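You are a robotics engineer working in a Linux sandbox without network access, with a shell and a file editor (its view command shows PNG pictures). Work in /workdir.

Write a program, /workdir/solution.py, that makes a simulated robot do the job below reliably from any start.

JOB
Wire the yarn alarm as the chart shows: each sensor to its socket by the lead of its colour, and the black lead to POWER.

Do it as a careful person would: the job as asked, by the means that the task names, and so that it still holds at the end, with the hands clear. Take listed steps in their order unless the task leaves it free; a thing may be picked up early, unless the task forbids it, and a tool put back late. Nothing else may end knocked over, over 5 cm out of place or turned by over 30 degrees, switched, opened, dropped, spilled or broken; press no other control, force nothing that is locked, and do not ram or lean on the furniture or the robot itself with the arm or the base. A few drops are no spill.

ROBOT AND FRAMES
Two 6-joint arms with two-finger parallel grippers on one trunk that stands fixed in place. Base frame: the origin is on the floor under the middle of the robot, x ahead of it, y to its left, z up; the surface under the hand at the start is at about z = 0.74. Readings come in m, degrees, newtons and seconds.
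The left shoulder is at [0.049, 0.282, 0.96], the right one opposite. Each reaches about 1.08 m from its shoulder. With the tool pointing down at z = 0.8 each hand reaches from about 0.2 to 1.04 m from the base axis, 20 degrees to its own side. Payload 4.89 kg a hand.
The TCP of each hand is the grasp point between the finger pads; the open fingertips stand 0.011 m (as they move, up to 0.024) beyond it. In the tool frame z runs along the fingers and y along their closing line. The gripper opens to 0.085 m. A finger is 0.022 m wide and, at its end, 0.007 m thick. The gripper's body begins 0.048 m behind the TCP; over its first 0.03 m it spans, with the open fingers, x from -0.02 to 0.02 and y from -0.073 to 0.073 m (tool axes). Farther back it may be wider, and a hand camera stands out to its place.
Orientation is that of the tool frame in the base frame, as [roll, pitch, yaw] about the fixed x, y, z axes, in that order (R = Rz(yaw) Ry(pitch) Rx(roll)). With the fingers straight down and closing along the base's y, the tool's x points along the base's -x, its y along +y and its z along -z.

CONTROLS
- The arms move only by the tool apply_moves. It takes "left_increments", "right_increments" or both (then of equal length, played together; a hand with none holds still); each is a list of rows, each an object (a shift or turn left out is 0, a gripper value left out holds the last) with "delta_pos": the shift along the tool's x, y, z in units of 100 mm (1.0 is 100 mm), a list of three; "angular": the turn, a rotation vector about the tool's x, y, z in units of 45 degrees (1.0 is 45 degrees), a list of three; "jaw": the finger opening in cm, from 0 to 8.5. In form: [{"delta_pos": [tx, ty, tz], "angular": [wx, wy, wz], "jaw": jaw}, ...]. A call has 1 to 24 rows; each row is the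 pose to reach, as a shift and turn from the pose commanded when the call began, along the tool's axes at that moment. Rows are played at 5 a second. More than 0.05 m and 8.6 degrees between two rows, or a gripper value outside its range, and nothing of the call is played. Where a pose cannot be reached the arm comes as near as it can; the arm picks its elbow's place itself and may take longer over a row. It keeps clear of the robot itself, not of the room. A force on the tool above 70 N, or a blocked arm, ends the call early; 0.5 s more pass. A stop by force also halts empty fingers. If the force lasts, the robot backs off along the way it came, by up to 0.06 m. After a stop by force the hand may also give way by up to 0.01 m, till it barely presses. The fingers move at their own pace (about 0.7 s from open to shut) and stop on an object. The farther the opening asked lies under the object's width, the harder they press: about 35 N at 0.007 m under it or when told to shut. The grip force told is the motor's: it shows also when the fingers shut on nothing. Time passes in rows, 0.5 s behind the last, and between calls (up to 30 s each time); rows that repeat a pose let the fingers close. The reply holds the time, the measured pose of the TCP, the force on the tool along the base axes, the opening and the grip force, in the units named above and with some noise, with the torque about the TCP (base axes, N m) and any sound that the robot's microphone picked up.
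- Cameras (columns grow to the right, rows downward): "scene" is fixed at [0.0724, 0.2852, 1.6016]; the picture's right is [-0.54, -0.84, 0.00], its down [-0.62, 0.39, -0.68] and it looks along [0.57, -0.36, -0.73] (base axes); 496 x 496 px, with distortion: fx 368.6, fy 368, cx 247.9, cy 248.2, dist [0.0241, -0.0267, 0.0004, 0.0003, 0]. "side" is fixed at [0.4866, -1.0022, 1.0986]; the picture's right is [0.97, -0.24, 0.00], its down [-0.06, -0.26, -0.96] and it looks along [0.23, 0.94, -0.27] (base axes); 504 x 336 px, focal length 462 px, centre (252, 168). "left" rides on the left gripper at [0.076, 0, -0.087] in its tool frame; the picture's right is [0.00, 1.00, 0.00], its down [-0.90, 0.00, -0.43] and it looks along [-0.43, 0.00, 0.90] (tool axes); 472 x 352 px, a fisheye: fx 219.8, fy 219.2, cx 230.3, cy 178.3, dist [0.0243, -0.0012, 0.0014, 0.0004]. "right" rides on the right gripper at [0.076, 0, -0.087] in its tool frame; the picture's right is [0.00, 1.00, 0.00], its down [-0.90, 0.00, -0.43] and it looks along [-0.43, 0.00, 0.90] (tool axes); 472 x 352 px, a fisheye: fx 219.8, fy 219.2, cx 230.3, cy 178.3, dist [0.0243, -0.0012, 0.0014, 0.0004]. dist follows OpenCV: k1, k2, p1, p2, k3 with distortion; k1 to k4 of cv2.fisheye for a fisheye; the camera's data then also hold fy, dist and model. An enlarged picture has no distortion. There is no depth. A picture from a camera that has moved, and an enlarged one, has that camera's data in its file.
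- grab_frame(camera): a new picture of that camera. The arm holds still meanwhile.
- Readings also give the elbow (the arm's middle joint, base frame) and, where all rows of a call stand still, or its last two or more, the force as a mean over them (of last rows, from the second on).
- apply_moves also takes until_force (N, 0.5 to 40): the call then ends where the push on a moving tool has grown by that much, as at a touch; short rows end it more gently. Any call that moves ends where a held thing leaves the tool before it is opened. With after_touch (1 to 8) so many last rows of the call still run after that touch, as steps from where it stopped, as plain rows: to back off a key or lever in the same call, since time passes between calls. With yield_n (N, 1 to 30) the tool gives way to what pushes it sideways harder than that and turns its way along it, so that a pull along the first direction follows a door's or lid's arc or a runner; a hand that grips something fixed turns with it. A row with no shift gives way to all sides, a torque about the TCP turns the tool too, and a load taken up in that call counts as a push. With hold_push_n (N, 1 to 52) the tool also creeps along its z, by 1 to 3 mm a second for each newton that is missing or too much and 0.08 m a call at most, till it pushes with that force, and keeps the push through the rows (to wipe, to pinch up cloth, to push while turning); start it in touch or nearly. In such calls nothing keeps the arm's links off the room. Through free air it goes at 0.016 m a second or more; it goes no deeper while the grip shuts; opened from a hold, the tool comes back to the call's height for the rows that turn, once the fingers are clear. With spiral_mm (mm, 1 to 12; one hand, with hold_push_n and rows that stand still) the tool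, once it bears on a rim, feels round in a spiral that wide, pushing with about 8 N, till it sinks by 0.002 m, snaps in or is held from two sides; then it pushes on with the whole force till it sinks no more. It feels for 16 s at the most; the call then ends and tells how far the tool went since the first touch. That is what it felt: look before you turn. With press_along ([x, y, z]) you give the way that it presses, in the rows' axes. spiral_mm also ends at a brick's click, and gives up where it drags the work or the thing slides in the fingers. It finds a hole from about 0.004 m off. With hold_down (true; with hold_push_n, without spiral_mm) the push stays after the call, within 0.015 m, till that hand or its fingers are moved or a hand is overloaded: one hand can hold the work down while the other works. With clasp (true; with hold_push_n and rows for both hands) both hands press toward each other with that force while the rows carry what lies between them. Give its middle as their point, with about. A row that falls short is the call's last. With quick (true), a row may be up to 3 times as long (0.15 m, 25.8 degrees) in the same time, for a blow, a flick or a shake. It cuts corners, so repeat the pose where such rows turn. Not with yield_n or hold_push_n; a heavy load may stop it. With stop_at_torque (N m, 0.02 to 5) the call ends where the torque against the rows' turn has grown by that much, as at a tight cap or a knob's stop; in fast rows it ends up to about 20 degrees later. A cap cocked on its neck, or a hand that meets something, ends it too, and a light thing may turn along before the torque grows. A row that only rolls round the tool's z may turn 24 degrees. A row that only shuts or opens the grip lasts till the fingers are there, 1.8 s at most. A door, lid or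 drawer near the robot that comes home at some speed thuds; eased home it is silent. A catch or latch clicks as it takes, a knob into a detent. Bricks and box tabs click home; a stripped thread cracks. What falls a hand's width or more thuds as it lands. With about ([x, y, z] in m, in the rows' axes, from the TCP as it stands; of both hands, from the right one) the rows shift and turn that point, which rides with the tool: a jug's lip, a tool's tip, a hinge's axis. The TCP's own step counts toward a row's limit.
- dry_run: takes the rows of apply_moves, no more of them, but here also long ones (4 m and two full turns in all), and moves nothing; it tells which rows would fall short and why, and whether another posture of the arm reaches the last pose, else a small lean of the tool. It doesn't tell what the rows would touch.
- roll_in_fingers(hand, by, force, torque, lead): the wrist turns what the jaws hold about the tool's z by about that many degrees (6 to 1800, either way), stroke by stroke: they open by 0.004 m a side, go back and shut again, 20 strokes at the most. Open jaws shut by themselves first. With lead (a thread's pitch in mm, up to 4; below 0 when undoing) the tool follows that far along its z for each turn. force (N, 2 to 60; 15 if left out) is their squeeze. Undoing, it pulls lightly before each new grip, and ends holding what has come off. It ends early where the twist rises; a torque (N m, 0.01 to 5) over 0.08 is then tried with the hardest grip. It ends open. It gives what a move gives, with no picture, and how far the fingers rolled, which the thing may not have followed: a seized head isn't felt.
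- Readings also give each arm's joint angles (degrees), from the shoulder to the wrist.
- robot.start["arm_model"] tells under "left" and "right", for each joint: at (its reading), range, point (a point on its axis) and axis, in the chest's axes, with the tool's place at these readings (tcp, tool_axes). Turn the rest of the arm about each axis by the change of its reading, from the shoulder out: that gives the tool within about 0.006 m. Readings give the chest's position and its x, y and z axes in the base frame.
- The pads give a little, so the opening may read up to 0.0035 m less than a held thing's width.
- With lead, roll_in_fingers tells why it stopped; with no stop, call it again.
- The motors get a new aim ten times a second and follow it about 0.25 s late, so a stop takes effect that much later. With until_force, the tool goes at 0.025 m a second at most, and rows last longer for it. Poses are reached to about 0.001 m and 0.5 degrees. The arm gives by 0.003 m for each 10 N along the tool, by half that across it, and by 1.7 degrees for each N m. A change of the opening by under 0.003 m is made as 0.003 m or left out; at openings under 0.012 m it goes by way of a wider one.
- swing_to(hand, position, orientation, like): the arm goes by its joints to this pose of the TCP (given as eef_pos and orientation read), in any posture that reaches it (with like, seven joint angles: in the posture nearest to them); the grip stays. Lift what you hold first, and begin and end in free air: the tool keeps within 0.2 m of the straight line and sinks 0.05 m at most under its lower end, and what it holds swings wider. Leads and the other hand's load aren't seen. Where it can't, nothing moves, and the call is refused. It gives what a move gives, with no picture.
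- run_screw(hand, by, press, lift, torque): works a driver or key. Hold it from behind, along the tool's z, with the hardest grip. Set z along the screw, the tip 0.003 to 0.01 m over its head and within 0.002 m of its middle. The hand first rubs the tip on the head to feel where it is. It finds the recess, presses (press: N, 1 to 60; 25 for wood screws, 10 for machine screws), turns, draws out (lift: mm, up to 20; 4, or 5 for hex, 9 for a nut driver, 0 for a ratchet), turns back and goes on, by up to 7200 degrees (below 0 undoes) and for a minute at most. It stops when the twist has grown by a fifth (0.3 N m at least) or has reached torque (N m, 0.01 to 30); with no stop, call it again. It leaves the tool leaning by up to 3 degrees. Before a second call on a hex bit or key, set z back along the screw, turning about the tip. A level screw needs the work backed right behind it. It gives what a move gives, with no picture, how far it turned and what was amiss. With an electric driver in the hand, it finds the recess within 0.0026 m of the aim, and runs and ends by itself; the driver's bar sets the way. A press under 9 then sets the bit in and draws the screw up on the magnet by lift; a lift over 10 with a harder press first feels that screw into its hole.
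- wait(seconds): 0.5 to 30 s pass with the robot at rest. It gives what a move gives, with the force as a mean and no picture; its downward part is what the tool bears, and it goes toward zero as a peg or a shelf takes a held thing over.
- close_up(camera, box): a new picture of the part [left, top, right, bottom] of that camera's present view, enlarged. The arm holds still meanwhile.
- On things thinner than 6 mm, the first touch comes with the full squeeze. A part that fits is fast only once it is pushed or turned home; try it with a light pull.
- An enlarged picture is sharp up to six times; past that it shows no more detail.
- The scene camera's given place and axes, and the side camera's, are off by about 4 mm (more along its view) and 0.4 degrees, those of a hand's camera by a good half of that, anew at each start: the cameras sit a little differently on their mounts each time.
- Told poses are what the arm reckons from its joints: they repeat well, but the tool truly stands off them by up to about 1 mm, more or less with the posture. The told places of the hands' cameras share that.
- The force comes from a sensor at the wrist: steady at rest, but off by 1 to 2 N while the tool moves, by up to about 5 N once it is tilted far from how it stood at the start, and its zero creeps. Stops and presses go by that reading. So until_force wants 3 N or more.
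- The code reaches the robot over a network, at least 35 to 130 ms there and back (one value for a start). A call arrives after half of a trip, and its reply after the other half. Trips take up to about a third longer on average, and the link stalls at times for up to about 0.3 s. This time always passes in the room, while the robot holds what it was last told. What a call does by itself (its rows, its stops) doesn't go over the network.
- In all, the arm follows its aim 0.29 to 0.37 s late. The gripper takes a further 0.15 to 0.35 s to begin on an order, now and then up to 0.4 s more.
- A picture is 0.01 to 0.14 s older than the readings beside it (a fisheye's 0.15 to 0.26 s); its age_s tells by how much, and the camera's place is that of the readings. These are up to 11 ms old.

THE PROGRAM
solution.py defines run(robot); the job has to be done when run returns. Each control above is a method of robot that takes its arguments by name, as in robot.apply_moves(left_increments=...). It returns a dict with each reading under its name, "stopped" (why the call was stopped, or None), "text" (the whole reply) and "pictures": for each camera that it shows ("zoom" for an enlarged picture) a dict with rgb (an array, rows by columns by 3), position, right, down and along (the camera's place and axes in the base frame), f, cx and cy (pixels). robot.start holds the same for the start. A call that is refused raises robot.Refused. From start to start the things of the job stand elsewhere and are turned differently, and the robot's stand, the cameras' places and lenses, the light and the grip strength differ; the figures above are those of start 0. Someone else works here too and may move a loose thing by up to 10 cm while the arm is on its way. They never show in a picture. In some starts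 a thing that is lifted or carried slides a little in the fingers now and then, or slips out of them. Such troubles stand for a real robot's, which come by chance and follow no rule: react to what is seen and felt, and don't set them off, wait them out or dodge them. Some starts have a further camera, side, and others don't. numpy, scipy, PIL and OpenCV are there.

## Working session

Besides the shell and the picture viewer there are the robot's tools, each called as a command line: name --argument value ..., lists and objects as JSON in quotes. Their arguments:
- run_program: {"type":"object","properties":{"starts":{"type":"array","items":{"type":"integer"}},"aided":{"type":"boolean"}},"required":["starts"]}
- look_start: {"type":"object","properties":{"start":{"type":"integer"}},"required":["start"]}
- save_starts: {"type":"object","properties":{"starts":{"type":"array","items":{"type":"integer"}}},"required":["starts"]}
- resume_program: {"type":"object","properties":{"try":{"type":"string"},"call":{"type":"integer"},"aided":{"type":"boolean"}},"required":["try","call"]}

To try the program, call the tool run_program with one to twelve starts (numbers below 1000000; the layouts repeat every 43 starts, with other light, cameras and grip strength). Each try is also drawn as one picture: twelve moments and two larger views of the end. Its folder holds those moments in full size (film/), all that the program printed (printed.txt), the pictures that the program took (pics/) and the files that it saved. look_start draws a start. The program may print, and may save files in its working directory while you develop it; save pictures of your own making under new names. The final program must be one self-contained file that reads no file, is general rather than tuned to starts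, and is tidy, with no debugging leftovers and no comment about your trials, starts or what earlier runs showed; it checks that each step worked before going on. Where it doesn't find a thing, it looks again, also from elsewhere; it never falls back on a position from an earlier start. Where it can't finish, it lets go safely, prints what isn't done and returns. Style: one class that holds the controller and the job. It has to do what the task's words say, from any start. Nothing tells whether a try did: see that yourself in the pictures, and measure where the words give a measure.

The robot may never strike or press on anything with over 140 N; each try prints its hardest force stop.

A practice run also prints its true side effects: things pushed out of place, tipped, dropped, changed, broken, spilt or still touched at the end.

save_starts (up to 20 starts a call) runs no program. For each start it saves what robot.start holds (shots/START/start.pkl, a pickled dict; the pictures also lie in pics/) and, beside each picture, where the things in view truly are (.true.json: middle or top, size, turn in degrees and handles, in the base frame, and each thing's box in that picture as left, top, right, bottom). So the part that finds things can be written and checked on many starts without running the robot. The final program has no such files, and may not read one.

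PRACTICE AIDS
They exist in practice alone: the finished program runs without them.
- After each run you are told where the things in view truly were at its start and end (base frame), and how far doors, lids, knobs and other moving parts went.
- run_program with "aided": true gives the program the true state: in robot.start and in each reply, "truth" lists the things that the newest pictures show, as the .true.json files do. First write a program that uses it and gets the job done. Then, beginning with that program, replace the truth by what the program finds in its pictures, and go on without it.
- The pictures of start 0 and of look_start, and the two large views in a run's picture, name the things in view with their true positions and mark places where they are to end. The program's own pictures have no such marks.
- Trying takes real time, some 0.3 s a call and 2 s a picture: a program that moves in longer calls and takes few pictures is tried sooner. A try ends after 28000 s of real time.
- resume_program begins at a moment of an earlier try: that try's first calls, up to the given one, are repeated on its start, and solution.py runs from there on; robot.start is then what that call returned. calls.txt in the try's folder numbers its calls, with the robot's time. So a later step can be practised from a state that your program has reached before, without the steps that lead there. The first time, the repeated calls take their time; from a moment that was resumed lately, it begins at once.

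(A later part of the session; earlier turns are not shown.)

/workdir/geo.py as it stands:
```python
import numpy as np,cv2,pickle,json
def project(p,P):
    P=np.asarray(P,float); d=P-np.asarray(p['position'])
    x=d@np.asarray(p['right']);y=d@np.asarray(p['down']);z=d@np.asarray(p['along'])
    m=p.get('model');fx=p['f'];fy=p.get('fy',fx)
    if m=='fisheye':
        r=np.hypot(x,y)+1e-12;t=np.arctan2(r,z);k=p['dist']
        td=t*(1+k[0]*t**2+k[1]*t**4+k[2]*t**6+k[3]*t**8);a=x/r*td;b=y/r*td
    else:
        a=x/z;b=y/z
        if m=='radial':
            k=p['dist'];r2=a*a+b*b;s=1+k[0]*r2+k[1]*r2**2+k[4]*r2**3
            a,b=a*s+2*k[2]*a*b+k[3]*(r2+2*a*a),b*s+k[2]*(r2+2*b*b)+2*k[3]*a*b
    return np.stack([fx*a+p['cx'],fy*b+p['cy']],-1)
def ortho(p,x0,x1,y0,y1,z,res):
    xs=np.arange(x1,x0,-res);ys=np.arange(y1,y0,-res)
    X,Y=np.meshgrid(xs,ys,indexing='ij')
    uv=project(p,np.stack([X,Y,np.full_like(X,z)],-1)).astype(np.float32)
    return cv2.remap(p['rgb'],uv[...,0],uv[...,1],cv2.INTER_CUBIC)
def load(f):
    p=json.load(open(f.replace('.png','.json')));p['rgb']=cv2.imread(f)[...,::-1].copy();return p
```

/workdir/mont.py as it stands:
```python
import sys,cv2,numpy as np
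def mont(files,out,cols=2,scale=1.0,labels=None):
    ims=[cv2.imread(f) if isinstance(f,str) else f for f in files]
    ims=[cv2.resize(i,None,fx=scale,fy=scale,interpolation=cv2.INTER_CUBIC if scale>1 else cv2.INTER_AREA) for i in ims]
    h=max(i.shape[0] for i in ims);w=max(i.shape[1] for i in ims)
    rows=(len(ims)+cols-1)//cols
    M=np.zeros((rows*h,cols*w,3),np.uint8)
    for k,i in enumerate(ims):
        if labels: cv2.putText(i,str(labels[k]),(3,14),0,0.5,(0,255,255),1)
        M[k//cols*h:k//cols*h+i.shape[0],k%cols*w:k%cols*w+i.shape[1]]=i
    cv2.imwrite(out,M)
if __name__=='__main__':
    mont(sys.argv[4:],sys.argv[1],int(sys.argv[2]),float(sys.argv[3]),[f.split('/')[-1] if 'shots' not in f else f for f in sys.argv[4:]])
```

run_program --starts '[0]' --aided true

```text
start 0: the program ran to its end; ended at 14 s after 18 calls; force stops 0; side effects: none; picture: runs/003_start0/film.png
truly, at the start (base frame, m): red lead middle [0.678, -0.447, 0.743]; red plug middle [0.628, -0.349, 0.746], turned -171.0 degrees; red plug middle [0.674, -0.337, 0.746], turned 38.0 degrees; yellow lead middle [0.772, 0.394, 0.744]; yellow plug middle [0.746, 0.288, 0.747], turned -134.0 degrees; yellow plug middle [0.795, 0.286, 0.747], turned -20.0 degrees; blue lead middle [0.611, 0.335, 0.743]; blue plug middle [0.61, 0.226, 0.746], turned -174.0 degrees; blue plug middle [0.657, 0.236, 0.746], turned 20.0 degrees; green lead middle [0.784, 0.296, 0.743]; green plug middle [0.798, 0.187, 0.746], turned 26.0 degrees; green plug middle [0.843, 0.203, 0.746], turned 47.0 degrees; orange lead middle [0.752, -0.344, 0.743]; orange plug middle [0.684, -0.258, 0.746], turned -161.0 degrees; orange plug middle [0.727, -0.238, 0.746], turned -174.0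 degrees; power lead middle [0.842, -0.413, 0.742]
truly, at the end (base frame, m): red lead middle [0.678, -0.447, 0.743]; red plug middle [0.628, -0.349, 0.746], turned -171.0 degrees; red plug middle [0.674, -0.337, 0.746], turned 38.0 degrees; yellow lead middle [0.772, 0.394, 0.744]; yellow plug middle [0.746, 0.288, 0.747], turned -134.0 degrees; yellow plug middle [0.795, 0.286, 0.747], turned -20.0 degrees; blue lead middle [0.611, 0.335, 0.743]; blue plug middle [0.61, 0.226, 0.746], turned -174.0 degrees; blue plug middle [0.657, 0.236, 0.746], turned 20.0 degrees; green lead middle [0.784, 0.296, 0.743]; green plug middle [0.798, 0.187, 0.746], turned 26.0 degrees; green plug middle [0.843, 0.203, 0.746], turned 47.0 degrees; orange lead middle [0.752, -0.344, 0.743]; orange plug middle [0.684, -0.258, 0.746], turned -161.0 degrees; orange plug middle [0.727, -0.238, 0.746], turned -174.0 degrees; power lead middle [0.842, -0.413, 0.742]
d', 'centre': [0.678, -0.447, 0.743], 'corners': [[0.679, -0.516, 0.742], [0.714, -0.505, 0.742], [0.68, -0.36, 0.746], [0.634, -0.372, 0.746]], 'top_z': 0.746}, {'name': 'red plug', 'centre': [0.628, -0.349, 0.746], 'size': [0.013, 0.013, 0.05], 'yaw': -171.0, 'tilt': 90, 'foot_top_z': [0.74, 0.753]}, {'name': 'red plug', 'centre': [0.674, -0.337, 0.746], 'size': [0.013, 0.013, 0.05], 'yaw': 38.0, 'tilt': 90, 'foot_top_z': [0.74, 0.753]}, {'name': 'yellow lead', 'centre': [0.772, 0.394, 0.744], 'corners': [[0.747, 0.311, 0.747], [0.796, 0.309, 0.747], [0.792, 0.457, 0.742], [0.75, 0.457, 0.742]], 'top_z': 0.747}, {'name': 'yellow plug', 'centre': [0.746, 0.288, 0.747], 'size': [0.013, 0.013, 0.05], 'yaw': -134.0, 'tilt': 88, 'foot_top_z': [0.739, 0.754]}, {'name': 'yellow plug', 'centre': [0.795, 0.286, 0.747], 'size': [0.013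, 0.013, 0.05], 'yaw': -20.0, 'tilt': 89, 'foot_top_z': [0.739, 0.754]}, {'name': 'blue lead', 'centre': [0.611, 0.335, 0.743], 'corners': [[0.605, 0.248, 0.746], [0.653, 0.258, 0.746], [0.612, 0.403, 0.742], [0.577, 0.391, 0.742]], 'top_z': 0.746}, {'name': 'blue plug', 'centre': [0.61, 0.226, 0.746], 'size': [0.013, 0.013, 0.05], 'yaw': -174.0, 'tilt': 90, 'foot_top_z': [0.74, 0.753]}, {'name': 'blue plug', 'centre': [0.657, 0.236, 0.746], 'size': [0.013, 0.013, 0.05], 'yaw': 20.0, 'tilt': 90, 'foot_top_z': [0.74, 0.753]}, {'name': 'green lead', 'centre': [0.784, 0.296, 0.743], 'corners': [[0.79, 0.209, 0.746], [0.835, 0.225, 0.746], [0.777, 0.365, 0.742], [0.745, 0.354, 0.742]], 'top_z': 0.746}, {'name': 'green plug', 'centre': [0.798, 0.187, 0.746], 'size': [0.013, 0.013, 0.05], 'yaw': 26.0, 'tilt': 90, 'foot_top_z': [0.74, 0.753]}, {'name': 'green plug', 'centre': [0.843, 0.203, 0.746], 'size': [0.013, 0.013, 0.05], 'yaw': 47.0, 'tilt': 90, 'foot_top_z': [0.74, 0.753]}, {'name': 'orange lead', 'centre': [0.752, -0.344, 0.743], 'corners': [[0.766, -0.412, 0.742], [0.798, -0.394, 0.742], [0.737, -0.258, 0.746], [0.694, -0.279, 0.746]], 'top_z': 0.746}, {'name': 'orange plug', 'centre': [0.684, -0.258, 0.746], 'size': [0.013, 0.013, 0.05], 'yaw': -161.0, 'tilt': 90, 'foot_top_z': [0.74, 0.753]}, {'name': 'orange plug', 'centre': [0.727, -0.238, 0.746], 'size': [0.013, 0.013, 0.05], 'yaw': -174.0, 'tilt': 90, 'foot_top_z': [0.74, 0.753]}, {'name': 'power lead', 'centre': [0.842, -0.413, 0.742], 'corners': [[0.856, -0.483, 0.742], [0.909, -0.35, 0.748], [0.793, -0.334, 0.746], [0.818, -0.47, 0.742]], 'top_z': 0.748}], 'pictures': {}}
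```

```bash
cd /workdir; ls runs/003_start0 runs/003_start0/pics; cut -c1-420 runs/003_start0/printed.txt | head -90; cat runs/003_start0/calls.txt | cut -c1-150
```

```text
runs/003_start0:
calls.txt
film
film.png
pics
printed.txt
solution.py

runs/003_start0/pics:
000_left.json
000_left.png
000_right.json
000_right.png
000_scene.json
000_scene.png
000_side.json
000_side.png
003_right.json
003_right.png
004_zoom.json
004_zoom.png
005_zoom.json
005_zoom.png
006_zoom.json
006_zoom.png
009_zoom.json
009_zoom.png
011_zoom.json
011_zoom.png
012_zoom.json
012_zoom.png
014_zoom.json
014_zoom.png
015_zoom.json
015_zoom.png
018_zoom.json
018_zoom.png
019_right.json
019_right.png
/workdir/runs/003_start0 ['.link', 'solution.py', 'printed.txt', 'pics']
1.7472801208496094 [] None [0.5499, 0.3503, 1.0502] [0.55 0.35 1.05] [-7.7, -0.7, 0.0, 104.4, 103.9, 89.9, -7.7]
clock: 1.5
left_eef_pos: [0.5499, 0.3503, 1.0502]
left_orientation: [-179.9, 0.1, -180.0]
left_wrist_force: [0.2, 0.0, -0.1]
left_ft_torque: [0.0, 0.03, -0.01]
left_opening: 0.0853
left_finger_force: 0.0
left_joint angles: [-7.7, -0.7, 0.0, 104.4, 103.9, 89.9, -7.7]
left_elbow: [0.056, 0.4119, 1.385]
right_eef_pos: [0.6457, -0.3802, 1.053]
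right_orientation: [-179.9, 0.1, 180.0]
right_wrist_force: [0.9, -0.2, 0.4]
right_ft_torque: [0.03, 0.14, 0.0]
right_opening: 0.0853
right_finger_force: 0.1
right_joint angles: [-9.3, 11.9, 0.0, 90.0, 102.0, 90.1, -9.3]
right_elbow: [0.1481, -0.427, 1.3758]
left joints allow a turn about the tool's z of: [160.0, -180.0]
chest position: [-0.0001, -0.0001, 0.96]
chest axes: [[1.0, 0.0001, 0.0], [-0.0001, 1.0, 0.0], [0.0, 0.0, 1.0]]
dict_keys(['stopped', 'text', 'clock', 'left_eef_pos', 'left_orientation', 'left_wrist_force', 'left_ft_torque', 'left_opening', 'left_finger_force', 'left_joint angles', 'left_elbow', 'right_eef_pos', 'right_orientation', 'right_wrist_force', 'right_ft_torque', 'right_opening', 'right_finger_force', 'right_joint angles', 'right_elbow', "left joints allow a turn about the tool's z of", 'chest position', 'chest axes',
2.875905752182007 [] None [0.7301, -0.0494, 0.8877] [ 0.731  -0.05    0.8887] [16.6, 59.6, 0.0, 34.5, 69.4, 82.9, 14.8]
1.5567173957824707 taken
1.3085846900939941 {'position': array([ 0.6993, -0.0504,  0.9998]), 'right': array([-0.0037,  1.    ,  0.0018]), 'down': array([ 1.0e+00,  3.7e-03, -7.0e-04]), 'along': array([-7.0e-04,  1.8e-03, -1.0e+00]), 'f': 595.5, 'cx': 236.7, 'cy': 292.0, 'age_s': 0.255, 'rgb': (472, 472, 3)}
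1.2985849380493164 {'position': array([ 0.6993, -0.0504,  0.9998]), 'right': array([-0.0036,  1.    ,  0.0018]), 'down': array([ 1.0e+00,  3.6e-03, -8.0e-04]), 'along': array([-8.0e-04,  1.8e-03, -1.0e+00]), 'f': 317.2, 'cx': 236.5, 'cy': 273.5, 'age_s': 0.236, 'rgb': (472, 472, 3)}
1.0341548919677734 {'position': array([ 0.6993, -0.0504,  0.9997]), 'right': array([-0.0036,  1.    ,  0.0018]), 'down': array([ 1.0e+00,  3.6e-03, -9.0e-04]), 'along': array([-9.0e-04,  1.8e-03, -1.0e+00]), 'f': 1251.9, 'cx': 177.4, 'cy': 404.0, 'age_s': 0.249, 'rgb': (472, 472, 3)}
5.70 times; it has an f, cx and cy of its own
1.130326271057129 [] None [0.7215, -0.1109, 0.8533] [ 0.7215 -0.1103  0.8527] [12.0, 43.0, 0.0, 72.1, 107.3, 82.7, 11.3]
1.9127187728881836 [] None [0.6513, -0.33, 0.8084] [ 0.651  -0.33    0.8087] [-3.7, 39.8, 0.0, 83.8, 98.1, 91.5, -3.5]
1.32401704788208 [] None [0.8005, -0.3096, 0.8084] [ 0.801  -0.31    0.8087] [-1.6, 60.9, 0.0, 43.3, 78.7, 90.7, -1.6]
3.2935171127319336 [] None [0.7048, -0.1725, 0.8793] [ 0.6388 -0.08    0.9261] [29.0, 49.0, 0.0, 90.4, 146.1, 162.1, -64.1]
{'stopped': None, 'text': 'every row is in reach', 'every row is in reach': '', 'truth': [{'name': 'red lead', 'centre': [0.678, -0.447, 0.743], 'corners': [[0.679, -0.516, 0.742], [0.714, -0.505, 0.742], [0.68, -0.36, 0.746], [0.634, -0.372, 0.746]], 'top_z': 0.746}, {'name': 'red plug', 'centre': [0.628, -0.349, 0.746], 'size': [0.013, 0.013, 0.05], 'yaw': -171.0, 'tilt': 90, 'foot_top_z': [0.74, 0.753]}, {'name': 
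1 1.5 s apply_moves
2 4.4 s apply_moves
3 4.5 s grab_frame
4 4.7 s close_up
5 4.8 s close_up
6 4.8 s close_up
7 6.2 s apply_moves
8 6.2 s close_up
9 8.3 s apply_moves
10 8.4 s close_up
11 8.5 s close_up
12 10.0 s apply_moves
13 10.1 s close_up
14 10.1 s close_up
15 13.7 s apply_moves
16 13.7 s close_up
17 13.8 s grab_frame
18 13.9 s dry_run
```

```bash
cd /workdir; python3 mont.py v/a.png 3 1.1 runs/003_start0/pics/{003_right,004_zoom,006_zoom,009_zoom,011_zoom,012_zoom,014_zoom,015_zoom,018_zoom}.png
```

```text
(no output)
```

View /workdir/v/a.png

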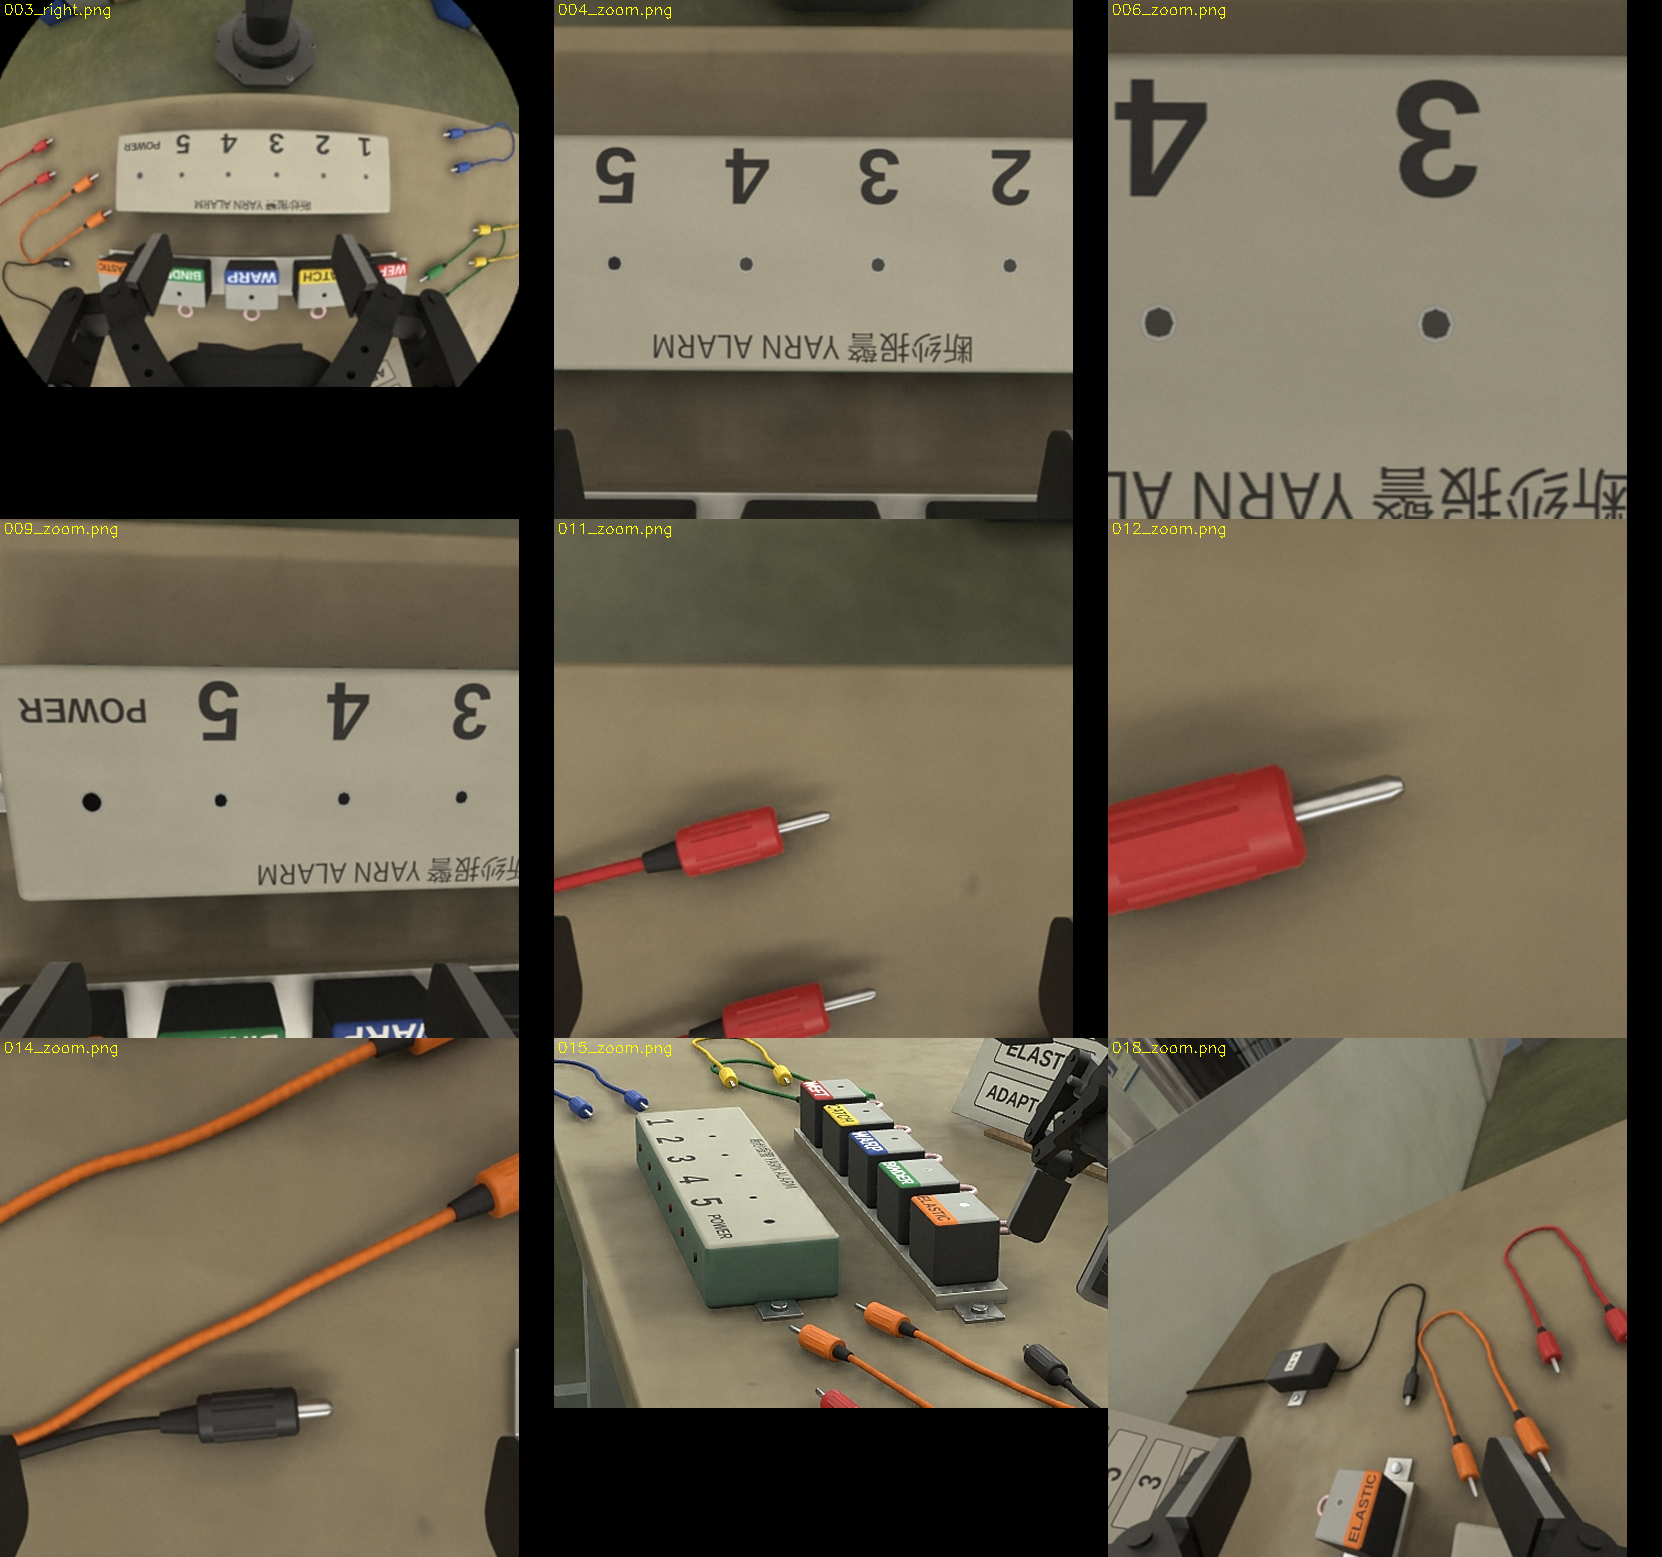

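```bash
cd /workdir; cat >> geo.py <<'E'
def ray(p,uv):
    uv=np.asarray(uv,float);a=(uv[...,0]-p['cx'])/p['f'];b=(uv[...,1]-p['cy'])/p.get('fy',p['f']);c=np.ones_like(a)
    if p.get('model')=='fisheye':
        td=np.hypot(a,b)+1e-12;t=td.copy();k=p['dist']
        for _ in range(8): t=td/(1+k[0]*t**2+k[1]*t**4+k[2]*t**6+k[3]*t**8)
        a,b,c=a/td*np.sin(t),b/td*np.sin(t),np.cos(t)
    d=a[...,None]*np.asarray(p['right'])+b[...,None]*np.asarray(p['down'])+c[...,None]*np.asarray(p['along'])
    return d/np.linalg.norm(d,axis=-1,keepdims=True)
def onz(p,uv,z):
    d=ray(p,uv);o=np.asarray(p['position']);return o+d*((z-o[2])/d[...,2])[...,None]
def tri(obs):
    A=np.zeros((3,3));b=np.zeros(3)
    for p,uv in obs:
        d=ray(p,uv);M=np.eye(3)-np.outer(d,d);A+=M;b+=M@np.asarray(p['position'])
    return np.linalg.solve(A,b)
E
python3 - <<'E'
from geo import *
np.set_printoptions(precision=4,suppress=True)
L=lambda n:load(f'runs/003_start0/pics/{n}.png')
def m(x,y): return np.array([x%554.0,y%519.0])/1.1
# montage cell width = 504*1.1=554, height 519
a,b,c,s=L('004_zoom'),L('009_zoom'),L('003_right'),L('015_zoom')
for n,pa,pb,ps in [('5',(614,263),(221,800),(753,1197)),('4',(746,264),(344,799),(738,1175)),('3',(878,265),(461,797),(724,1155))]:
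    print(n,tri([(a,m(*pa)),(b,m(*pb))]),tri([(a,m(*pa)),(s,m(*ps))]))
z=0.78
for u in [(140,176),(182,175),(228,174),(277,175),(323,176),(366,177),(117,137),(117,210),(388,137),(390,211)]: print(onz(c,m(*u),z))
print('sensor',tri([(c,m(251,297)),(s,m(895,1138))]),tri([(c,m(179,294)),(s,m(927,1169))]),tri([(c,m(324,295)),(s,m(866,1110))]))
p=L('011_zoom')
q=[onz(p,m(*u),.7465) for u in [(829,817),(779,827),(680,852),(645,859),(770,807),(782,850)]]
print(np.array(q));print([np.linalg.norm(q[i]-q[i+1]) for i in range(5)])
p=L('014_zoom')
q=[onz(p,m(*u),.7465) for u in [(333,1409),(298,1411),(198,1419),(161,1423),(250,1389),(254,1441),(310,1402),(311,1419)]]
print(np.array(q));print([np.linalg.norm(q[i]-q[i+1]) for i in range(7)])
print(json.load(open('runs/003_start0/pics/004_zoom.json')))
E
python3 - <<'E'
import json,glob,numpy as np
# spread of plug positions and lead lengths
import collections
D=collections.defaultdict(list)
for s in range(40):
    T={}
    for f in glob.glob(f'/workdir/shots/{s}/pics/*.true.json'):
        for t in json.load(open(f))['things']: T[(t['name'],tuple(t['centre']))]=t
    for t in T.values():
        if 'plug' in t['name']: D[t['name']].append(t['centre']+[t['tilt']])
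for k,v in D.items(): v=np.array(v);print(k,len(v),v.min(0),v.max(0), np.sort(v[:,2])[-6:])
E
```

```text
5 [ 0.6801 -0.1182  0.7778] [ 0.6805 -0.1157  0.7854]
4 [ 0.6803 -0.0734  0.7782] [ 0.6804 -0.0724  0.7858]
3 [ 0.6804 -0.0287  0.7778] [ 0.6803 -0.0292  0.786 ]
[ 0.6796 -0.161   0.78  ]
[ 0.6793 -0.117   0.78  ]
[ 0.6787 -0.0735  0.78  ]
[ 0.6794 -0.0288  0.78  ]
[0.6797 0.0147 0.78  ]
[0.6796 0.0596 0.78  ]
[ 0.6384 -0.1909  0.78  ]
[ 0.7135 -0.1877  0.78  ]
[0.6372 0.0878 0.78  ]
[0.7132 0.0879 0.78  ]
sensor [ 0.7906 -0.0522  0.7961] [ 0.7909 -0.1186  0.7952] [0.7901 0.0141 0.7975]
[[ 0.623  -0.3266  0.7465]
 [ 0.6257 -0.3397  0.7465]
 [ 0.6323 -0.3656  0.7465]
 [ 0.6342 -0.3748  0.7465]
 [ 0.6204 -0.342   0.7465]
 [ 0.6317 -0.3389  0.7465]]
[np.float64(0.013368652075783815), np.float64(0.026765235387862872), np.float64(0.009354253617770055), np.float64(0.03548685016821599), np.float64(0.011703955601171332)]
[[ 0.7911 -0.2913  0.7465]
 [ 0.7917 -0.3005  0.7465]
 [ 0.7939 -0.3266  0.7465]
 [ 0.795  -0.3363  0.7465]
 [ 0.786  -0.313   0.7465]
 [ 0.7996 -0.3119  0.7465]
 [ 0.7893 -0.2973  0.7465]
 [ 0.7938 -0.297   0.7465]]
[np.float64(0.009173912027390726), np.float64(0.026254549761472498), np.float64(0.009740546053454209), np.float64(0.024935276506487844), np.float64(0.013647533384793884), np.float64(0.01785881965482447), np.float64(0.004456074419849553)]
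{'position': [0.6993, -0.0504, 0.9998], 'right': [-0.0037, 1.0, 0.0018], 'down': [1.0, 0.0037, -0.0007], 'along': [-0.0007, 0.0018, -1.0], 'f': 595.5, 'cx': 236.7, 'cy': 292.0, 'age_s': 0.255}
red plug 80 [ 0.608 -0.355  0.746 90.   ] [ 0.785 -0.143  0.746 90.   ] [0.746 0.746 0.746 0.746 0.746 0.746]
yellow plug 80 [ 0.696  0.098  0.746 88.   ] [ 0.995  0.396  0.747 93.   ] [0.746 0.746 0.747 0.747 0.747 0.747]
blue plug 80 [ 0.61   0.107  0.746 90.   ] [ 0.787  0.42   0.746 90.   ] [0.746 0.746 0.746 0.746 0.746 0.746]
green plug 80 [ 0.686  0.112  0.746 88.   ] [ 0.894  0.408  0.747 90.   ] [0.746 0.747 0.747 0.747 0.747 0.747]
orange plug 80 [ 0.629 -0.41   0.746 89.   ] [ 9.87e-01 -8.90e-02  7.47e-01  9.10e+01] [0.746 0.746 0.746 0.746 0.747 0.747]
```

```bash
cd /workdir; cat > dev.py <<'E'
import numpy as np, time, os, pickle
from scipy.spatial.transform import Rotation as Rot
np.set_printoptions(precision=4,suppress=True,linewidth=170)
from geo import *
UP=np.array([0,0,1.])
def unit(v): v=np.array(v,float);return v/np.linalg.norm(v)
def Rm(o): return Rot.from_euler('xyz',o,degrees=True).as_matrix()
def frame(z,x):
    z=unit(z);x=np.array(x,float);x=unit(x-z*(x@z))
    return np.stack([x,np.cross(z,x),z],1)
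class C:
    def __init__(s,r): s.r=r;s.l=r.start
    def pose(s,h): return np.array(s.l[h+'_eef_pos']),Rm(s.l[h+'_orientation'])
    def say(s,h,tag=''):
        l=s.l;print(tag,'t',l['clock'],l['stopped'],l[h+'_eef_pos'],l[h+'_orientation'],'F',l[h+'_wrist_force'],'op',l[h+'_opening'],l[h+'_finger_force'],l[h+'_joint angles'],{k:v for k,v in l.items() if not k.startswith(('left','right','chest','truth','pict','text','clock','stopped','arm_m'))})
    def go(s,h,p,R=None,jaw=None,step=.04,tag='',**k):
        while True:
            p0,R0=s.pose(h)
            if R is None: R=R0
            d=R0.T@(np.array(p)-p0);w=Rot.from_matrix(R0.T@R).as_rotvec(degrees=True)
            n=int(max(np.linalg.norm(d)/step,np.linalg.norm(w)/8))+1
            rows=[dict(delta_pos=list(d*i/n*10),angular=list(w*i/n/45),**({} if jaw is None else {'jaw':jaw})) for i in range(1,n+1)]
            s.l=s.r.apply_moves(**{h+'_increments':rows[:24]},**k)
            s.say(h,tag+' err %s'%np.round((s.pose(h)[0]-p)*1000,1))
            if n<=24 or s.l['stopped']: break
    def grip(s,h,jaw):
        s.l=s.r.apply_moves(**{h+'_increments':[dict(jaw=jaw)]*3});s.say(h,'grip')
    def cam(s,h,c,along,up):
        Rc=frame(along,up);Rt=frame([-.432,0,.902],[.902,0,.432]);R=Rc@Rt.T
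        s.go(h,np.array(c)-R@[.076,0,-.087],R)
    def zoom(s,cam,P,half):
        pic=s.r.grab_frame(camera=cam)['pictures'][cam]
        u=project(pic,P);H,W=pic['rgb'].shape[:2]
        u=np.clip(u,half,[W-half,H-half])
        r=s.r.close_up(camera=cam,box=[int(u[0]-half),int(u[1]-half),int(u[0]+half),int(u[1]+half)])
        s.truth=r.get('truth');return r['pictures']['zoom']
    def plugs(s,col,T=None):
        T=T or s.l['truth'];lead=[t for t in T if t['name']==col+' lead'][0];out=[]
        for t in T:
            if t['name']==col+' plug':
                c=np.array(t['centre']);k=np.array(lead['corners']);b=k[np.argmin(np.linalg.norm(k-c,axis=1))]
                out.append((c,unit(c-b)))
        return out
E
cat > solution.py <<'E'
import sys;sys.path.insert(0,'/workdir')
from dev import *
def run(robot):
    c=C(robot);h='left'
    P=c.plugs('yellow');print(P)
    m,a=P[1];a[2]=0;a=unit(a)
    th=np.radians(35);z=a*np.cos(th)-UP*np.sin(th);R=frame(z,UP)
    front=m+a*.011
    corner=front-a*.017;corner[2]=.741
    tcp=corner-R@[-.011,0,.024]
    c.go(h,tcp+[0,0,.10],R,jaw=3)
    c.go(h,tcp+[0,0,.02],R)
    c.zoom(h,m,70)
    c.go(h,tcp+[0,0,-.005],R,until_force=3,step=.002,tag='touch')
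    c.zoom('side',m,40)
    c.go(h,c.pose(h)[0]+[0,0,.001],R)
    c.grip(h,0)
    c.zoom(h,m,60);c.zoom('side',m,30)
    c.go(h,tcp+[0,0,.05],R)
    c.zoom(h,m+[0,0,.05],60);c.zoom('side',m+[0,0,.05],60)
    hh=unit([.3,-1,0]);R2=frame(hh*np.sin(th)-UP*np.cos(th),-hh)
    c.go(h,[.78,.3,.95],R2);c.zoom('side',[.78,.3,.85],90)
    c.go(h,[.72,.3,1.10],R2);c.zoom('side',[.75,.3,.92],110)
    c.go(h,[.70,.28,1.22],R2);c.zoom('side',[.72,.28,1.0],120)
    for i in range(4):
        r=robot.grab_frame(camera='side');print(r['clock'],[ (t['centre'],t['tilt']) for t in r['truth'] if t['name']=='yellow plug']);robot.wait(seconds=.7)
    c.zoom('scene',[.72,.28,1.0],120)
    print([t for t in r['truth'] if 'yellow' in t['name']])
E
```

```text
(no output)
```

run_program --starts '[0]' --aided true

```text
start 0: the program crashed; ended at 21 s after 28 calls; force stops 0; side effects: ya yellow lead b is still touched; picture: runs/004_start0/film.png
truly, at the start (base frame, m): red lead middle [0.678, -0.447, 0.743]; red plug middle [0.628, -0.349, 0.746], turned -171.0 degrees; red plug middle [0.674, -0.337, 0.746], turned 38.0 degrees; yellow lead middle [0.772, 0.394, 0.744]; yellow plug middle [0.746, 0.288, 0.747], turned -134.0 degrees; yellow plug middle [0.795, 0.286, 0.747], turned -20.0 degrees; blue lead middle [0.611, 0.335, 0.743]; blue plug middle [0.61, 0.226, 0.746], turned -174.0 degrees; blue plug middle [0.657, 0.236, 0.746], turned 20.0 degrees; green lead middle [0.784, 0.296, 0.743]; green plug middle [0.798, 0.187, 0.746], turned 26.0 degrees; green plug middle [0.843, 0.203, 0.746], turned 47.0 degrees; orange lead middle [0.752, -0.344, 0.743]; orange plug middle [0.684, -0.258, 0.746], turned -161.0 degrees; orange plug middle [0.727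, -0.238, 0.746], turned -174.0 degrees; power lead middle [0.842, -0.413, 0.742]
truly, at the end (base frame, m): red lead middle [0.678, -0.447, 0.743]; red plug middle [0.628, -0.349, 0.746], turned -171.0 degrees; red plug middle [0.674, -0.337, 0.746], turned 38.0 degrees; yellow lead middle [0.738, 0.254, 1.101]; yellow plug middle [0.733, 0.256, 0.911], turned 67.0 degrees; yellow plug middle [0.706, 0.26, 1.201], turned 112.0 degrees; blue lead middle [0.611, 0.335, 0.743]; blue plug middle [0.61, 0.226, 0.746], turned -174.0 degrees; blue plug middle [0.657, 0.236, 0.746], turned 20.0 degrees; green lead middle [0.784, 0.295, 0.743]; green plug middle [0.798, 0.187, 0.747], turned 32.0 degrees; green plug middle [0.843, 0.203, 0.746], turned -178.0 degrees; orange lead middle [0.752, -0.344, 0.743]; orange plug middle [0.684, -0.258, 0.746], turned -161.0 degrees; orange plug middle [0.727, -0.238, 0.746], turned -174.0 degrees; power lead middle [0.842, -0.413, 0.742]
[(array([0.746, 0.288, 0.747]), array([-0.0434, -0.9991,  0.    ])), (array([0.795, 0.286, 0.747]), array([-0.0434, -0.9991,  0.    ]))]
 err [-0.   0.8  0.9] t 3.4 None [0.7958, 0.3061, 0.8647] [179.9, -55.1, -92.6] F [0.5, 0.2, 0.4] op 0.0304 0.0 [-16.7, 47.3, 0.0, 73.8, 95.6, 39.4, 58.4] {}
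 err [ 0.6 -0.  -1. ] t 4.7 None [0.7964, 0.3053, 0.7828] [180.0, -55.1, -92.3] F [0.4, 0.6, 0.3] op 0.0299 0.0 [-16.7, 53.7, 0.0, 75.6, 104.3, 39.2, 59.0] {}
touch err [0.1 0.3 6.1] t 7.9 stopped in row 12 (left hand): the force on the tool changed by as much as was asked; the commanded pose now lies on the row's line, as far along as the tool got [0.7959, 0.3056, 0.7649] [-179.9, -55.0, -92.3] F [-0.5, 0.9, 1.3] op 0.0299 0.1 [-16.8, 55.2, 0.0, 75.7, 106.0, 39.2, 59.0] {}
 err [-0.3 -1.   0.1] t 8.9 None [0.7956, 0.3046, 0.766] [-180.0, -55.0, -92.7] F [0.3, 0.8, -0.1] op 0.0304 0.0 [-16.6, 55.2, 0.0, 75.4, 105.2, 39.4, 58.5] {}
grip t 10.9 None [0.7957, 0.3057, 0.766] [-179.9, -55.0, -92.8] F [0.3, 0.5, 0.3] op 0.0127 34.9 [-16.7, 55.3, 0.0, 75.2, 105.1, 39.4, 58.4] {}
 err [-0.3 -0.6 -0.9] t 12.3 None [0.7955, 0.3047, 0.8129] [-180.0, -55.0, -92.7] F [0.2, 0.4, -0.5] op 0.0127 34.8 [-16.6, 51.2, 0.0, 75.1, 100.9, 39.4, 58.5] {}
 err [ 0.2 -0.8  0.3] t 17.5 None [0.7802, 0.2992, 0.9503] [-179.8, 34.9, 107.2] F [0.2, 0.4, -0.6] op 0.0127 34.9 [-12.3, 31.0, 0.0, 86.4, 120.6, 55.3, -84.2] {}
 err [-0.8  0.1  0. ] t 19.4 None [0.7192, 0.3001, 1.1] [179.8, 34.9, 106.6] F [0.4, 1.0, -0.3] op 0.0127 34.4 [-13.7, 16.3, 0.0, 84.4, 103.0, 55.2, -86.3] {}
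 err [ 0.4 -0.1 -0.1] t 21.1 None [0.7004, 0.2799, 1.2199] [179.8, 34.9, 106.5] F [0.5, 0.3, -0.5] op 0.0127 34.9 [-12.1, 13.0, 0.0, 71.4, 87.6, 55.3, -84.5] {}
Traceback (most recent call last):
  File "solution.py", line 26, in run
    r=robot.grab_frame(camera='side');print(r['clock'],[ (t['centre'],t['tilt']) for t in r['truth'] if t['name']=='yellow plug']);robot.wait(seconds=.7)
                                            ~^^^^^^^^^
KeyError: 'clock'
```

```bash
cd /workdir; python3 mont.py v/a.png 3 0.9 runs/004_start0/pics/*zoom.png
```

```text
(no output)
```

View /workdir/v/a.png

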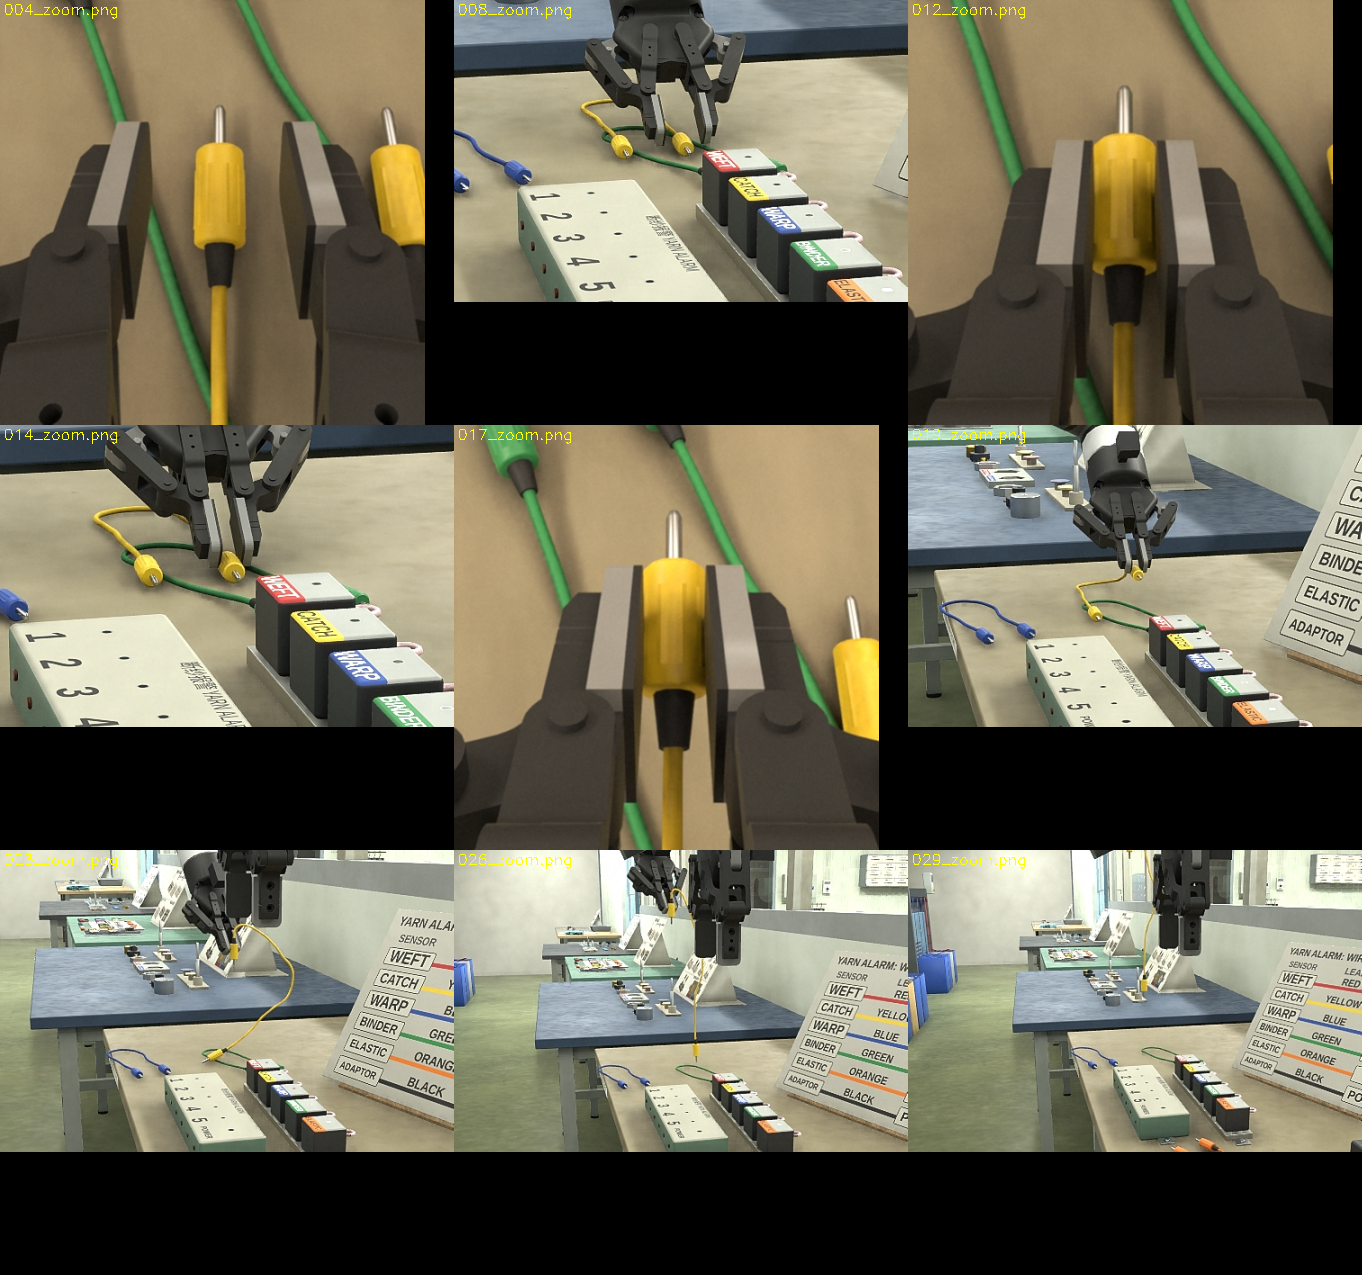

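```bash
cd /workdir; cat >> dev.py <<'E'
    def go2(s,T,step=.04,tag='',**k):
        while True:
            D={}
            for h,(p,R) in T.items():
                p0,R0=s.pose(h);D[h]=(R0.T@(np.array(p)-p0),Rot.from_matrix(R0.T@R).as_rotvec(degrees=True))
            n=int(max(max(np.linalg.norm(d)/step,np.linalg.norm(w)/8) for d,w in D.values()))+1
            rows={h+'_increments':[dict(delta_pos=list(d*i/n*10),angular=list(w*i/n/45)) for i in range(1,n+1)][:24] for h,(d,w) in D.items()}
            s.l=s.r.apply_moves(**rows,**k)
            for h in T: s.say(h,tag+' err %s'%np.round((s.pose(h)[0]-T[h][0])*1000,1))
            if n<=24 or s.l['stopped']: break
    def tr(s,col,cam='side'):
        r=s.r.grab_frame(camera=cam);return [t for t in r['truth'] if t['name']==col+' plug']
TH=np.radians(35)
def ins(az,th=TH):
    hh=np.array([np.cos(np.radians(az)),np.sin(np.radians(az)),0]);return frame(hh*np.sin(th)-UP*np.cos(th),-hh)
E
cat > solution.py <<'E'
import sys;sys.path.insert(0,'/workdir')
from dev import *
def run(robot):
    c=C(robot)
    c.l=robot.wait(seconds=.5)
    p,R=c.pose('left')
    T=c.tr('yellow');print(T)
    top=max(T,key=lambda t:t['centre'][2]);m1=R.T@(np.array(top['centre'])-p);print('in hand',m1)
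    c.go('left',[.72,.12,1.2],ins(-60,0.1))
    for i in range(12):
        c.l=robot.wait(seconds=.5);print(c.l['clock'],[(t['centre'],t['tilt']) for t in c.tr('yellow')])
    low=min(c.tr('yellow'),key=lambda t:t['centre'][2]);m=np.array(low['centre'])
    R=ins(60);front=m-UP*.011
    tcp=front+UP*.007-R@[.005,0,.024]
    c.go('right',tcp-R[:,2]*.03-unit(R[:,2]*[1,1,0])*.04,R,jaw=5)
    c.zoom('right',m,70);c.zoom('left',m,50);c.zoom('side',m,100)
    low=min(c.tr('yellow'),key=lambda t:t['centre'][2]);m=np.array(low['centre']);print(m);front=m-UP*.011
    tcp=front+UP*.007-R@[.005,0,.024]
    c.go('right',tcp,R)
    c.zoom('right',m,60)
    c.grip('right',0)
    c.zoom('right',m,60);c.zoom('side',m,40)
    low=min(c.tr('yellow'),key=lambda t:t['centre'][2]);p,R=c.pose('right');m2=R.T@(np.array(low['centre'])-p);print(low,m2)
    S=np.array([.7885,.0155,.79]);B=np.array([.6796,.0596,.78])
    RL=ins(-70);RR=ins(40)
    c.go2({'left':(S+UP*.06-RL@m1,RL),'right':(B+[0,-.12,.12]-RR@m2,RR)})
    c.zoom('left',S,60);c.zoom('side',S,100);c.zoom('right',S,70);c.zoom('scene',S,80)
E
```

```text
(no output)
```

resume_program --try "runs/004_start0" --call 27 --aided true

```text
start 0: the program ran to its end; ended at 49 s after 54 calls; force stops 0; side effects: ya yellow lead a is still touched; ya yellow lead b is still touched; picture: runs/005_start0/film.png
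truly, at the start (base frame, m): red lead middle [0.678, -0.447, 0.743]; red plug middle [0.628, -0.349, 0.746], turned -171.0 degrees; red plug middle [0.674, -0.337, 0.746], turned 38.0 degrees; yellow lead middle [0.772, 0.394, 0.744]; yellow plug middle [0.746, 0.288, 0.747], turned -134.0 degrees; yellow plug middle [0.795, 0.286, 0.747], turned -20.0 degrees; blue lead middle [0.611, 0.335, 0.743]; blue plug middle [0.61, 0.226, 0.746], turned -174.0 degrees; blue plug middle [0.657, 0.236, 0.746], turned 20.0 degrees; green lead middle [0.784, 0.296, 0.743]; green plug middle [0.798, 0.187, 0.746], turned 26.0 degrees; green plug middle [0.843, 0.203, 0.746], turned 47.0 degrees; orange lead middle [0.752, -0.344, 0.743]; orange plug middle [0.684, -0.258, 0.746], turned -161.0 degrees; orange plug middle [0.727, -0.238, 0.746], turned -174.0 degrees; power lead middle [0.842, -0.413, 0.742]
truly, at the end (base frame, m): red lead middle [0.678, -0.447, 0.743]; red plug middle [0.628, -0.349, 0.746], turned -171.0 degrees; red plug middle [0.674, -0.337, 0.746], turned 38.0 degrees; yellow lead middle [0.766, -0.047, 0.882]; yellow plug middle [0.68, -0.061, 0.9], turned 33.0 degrees; yellow plug middle [0.788, 0.016, 0.85], turned 117.0 degrees; blue lead middle [0.611, 0.335, 0.743]; blue plug middle [0.61, 0.226, 0.746], turned -174.0 degrees; blue plug middle [0.657, 0.236, 0.746], turned 20.0 degrees; green lead middle [0.784, 0.295, 0.743]; green plug middle [0.798, 0.187, 0.747], turned 32.0 degrees; green plug middle [0.843, 0.203, 0.746], turned -178.0 degrees; orange lead middle [0.752, -0.344, 0.743]; orange plug middle [0.684, -0.258, 0.746], turned -161.0 degrees; orange plug middle [0.727, -0.238, 0.746], turned -174.0 degrees; power lead middle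 [0.842, -0.413, 0.742]
[{'name': 'yellow plug', 'centre': [0.733, 0.256, 0.911], 'size': [0.013, 0.013, 0.05], 'yaw': 67.0, 'tilt': 3, 'foot_top_z': [0.886, 0.936]}, {'name': 'yellow plug', 'centre': [0.706, 0.26, 1.201], 'size': [0.013, 0.013, 0.05], 'yaw': 112.0, 'tilt': 1, 'foot_top_z': [1.176, 1.226]}]
in hand [-0.0058 -0.0004  0.0276]
 err [-0.7  0.1 -0.2] t 24.1 None [0.7193, 0.1201, 1.1998] [-180.0, 5.8, 119.9] F [0.1, 0.3, 0.5] op 0.0127 35.1 [12.3, 30.4, 0.0, 43.7, 78.0, 85.7, -47.6] {}
25.2 [([0.75, 0.15, 0.878], 7), ([0.723, 0.113, 1.174], 30)]
26.3 [([0.753, 0.127, 0.875], 3), ([0.723, 0.113, 1.174], 30)]
27.5 [([0.754, 0.116, 0.874], 1), ([0.723, 0.113, 1.174], 30)]
28.6 [([0.755, 0.111, 0.873], 2), ([0.723, 0.113, 1.174], 30)]
29.8 [([0.755, 0.111, 0.873], 2), ([0.723, 0.113, 1.174], 30)]
30.9 [([0.755, 0.111, 0.873], 2), ([0.723, 0.113, 1.174], 30)]
32.0 [([0.755, 0.111, 0.873], 2), ([0.723, 0.113, 1.174], 30)]
33.2 [([0.755, 0.111, 0.873], 2), ([0.723, 0.113, 1.174], 30)]
34.3 [([0.755, 0.111, 0.873], 2), ([0.723, 0.113, 1.174], 30)]
35.5 [([0.755, 0.111, 0.873], 2), ([0.723, 0.113, 1.174], 30)]
36.6 [([0.755, 0.111, 0.873], 2), ([0.723, 0.113, 1.174], 30)]
37.7 [([0.755, 0.111, 0.873], 2), ([0.723, 0.113, 1.174], 30)]
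 err [-0.5  0.6 -0.3] t 41.1 None [0.7211, 0.0537, 0.9158] [179.9, 34.7, -120.1] F [1.3, -0.2, 0.6] op 0.0504 0.0 [19.7, 38.8, 0.0, 85.9, 152.5, 68.3, -34.8] {}
[0.755 0.111 0.873]
 err [ 0.2 -0.2  0.1] t 42.8 None [0.7504, 0.1024, 0.8916] [179.8, 35.1, -120.2] F [2.0, 0.4, 0.7] op 0.0504 0.1 [22.4, 46.7, 0.0, 75.8, 151.6, 69.4, -32.0] {}
grip t 45.2 None [0.7503, 0.1025, 0.8917] [179.9, 35.2, -120.1] F [2.3, 0.5, 1.1] op 0.0127 34.4 [22.4, 46.7, 0.0, 75.9, 151.8, 69.4, -32.0] {}
{'name': 'yellow plug', 'centre': [0.755, 0.111, 0.873], 'size': [0.013, 0.013, 0.05], 'yaw': 59.0, 'tilt': 2, 'foot_top_z': [0.848, 0.899]} [0.0028 0.0002 0.0209]
 err [-0.6  0.5 -0.5] t 48.2 None [0.7812, 0.0355, 0.8688] [-179.9, 34.8, 110.1] F [0.1, 0.5, 0.4] op 0.0127 34.8 [10.0, 44.1, 0.0, 81.8, 145.1, 60.4, -54.8] {}
 err [ 0.3 -0.5 -0.3] t 48.2 None [0.6726, -0.0672, 0.9184] [-179.7, 35.3, -139.9] F [1.2, 0.2, 1.7] op 0.0127 35.2 [14.0, 26.9, 0.0, 108.1, 167.5, 75.5, -21.8] {}
```

```bash
cd /workdir; python3 mont.py v/a.png 4 0.9 runs/005_start0/pics/*zoom.png
```

```text
(no output)
```

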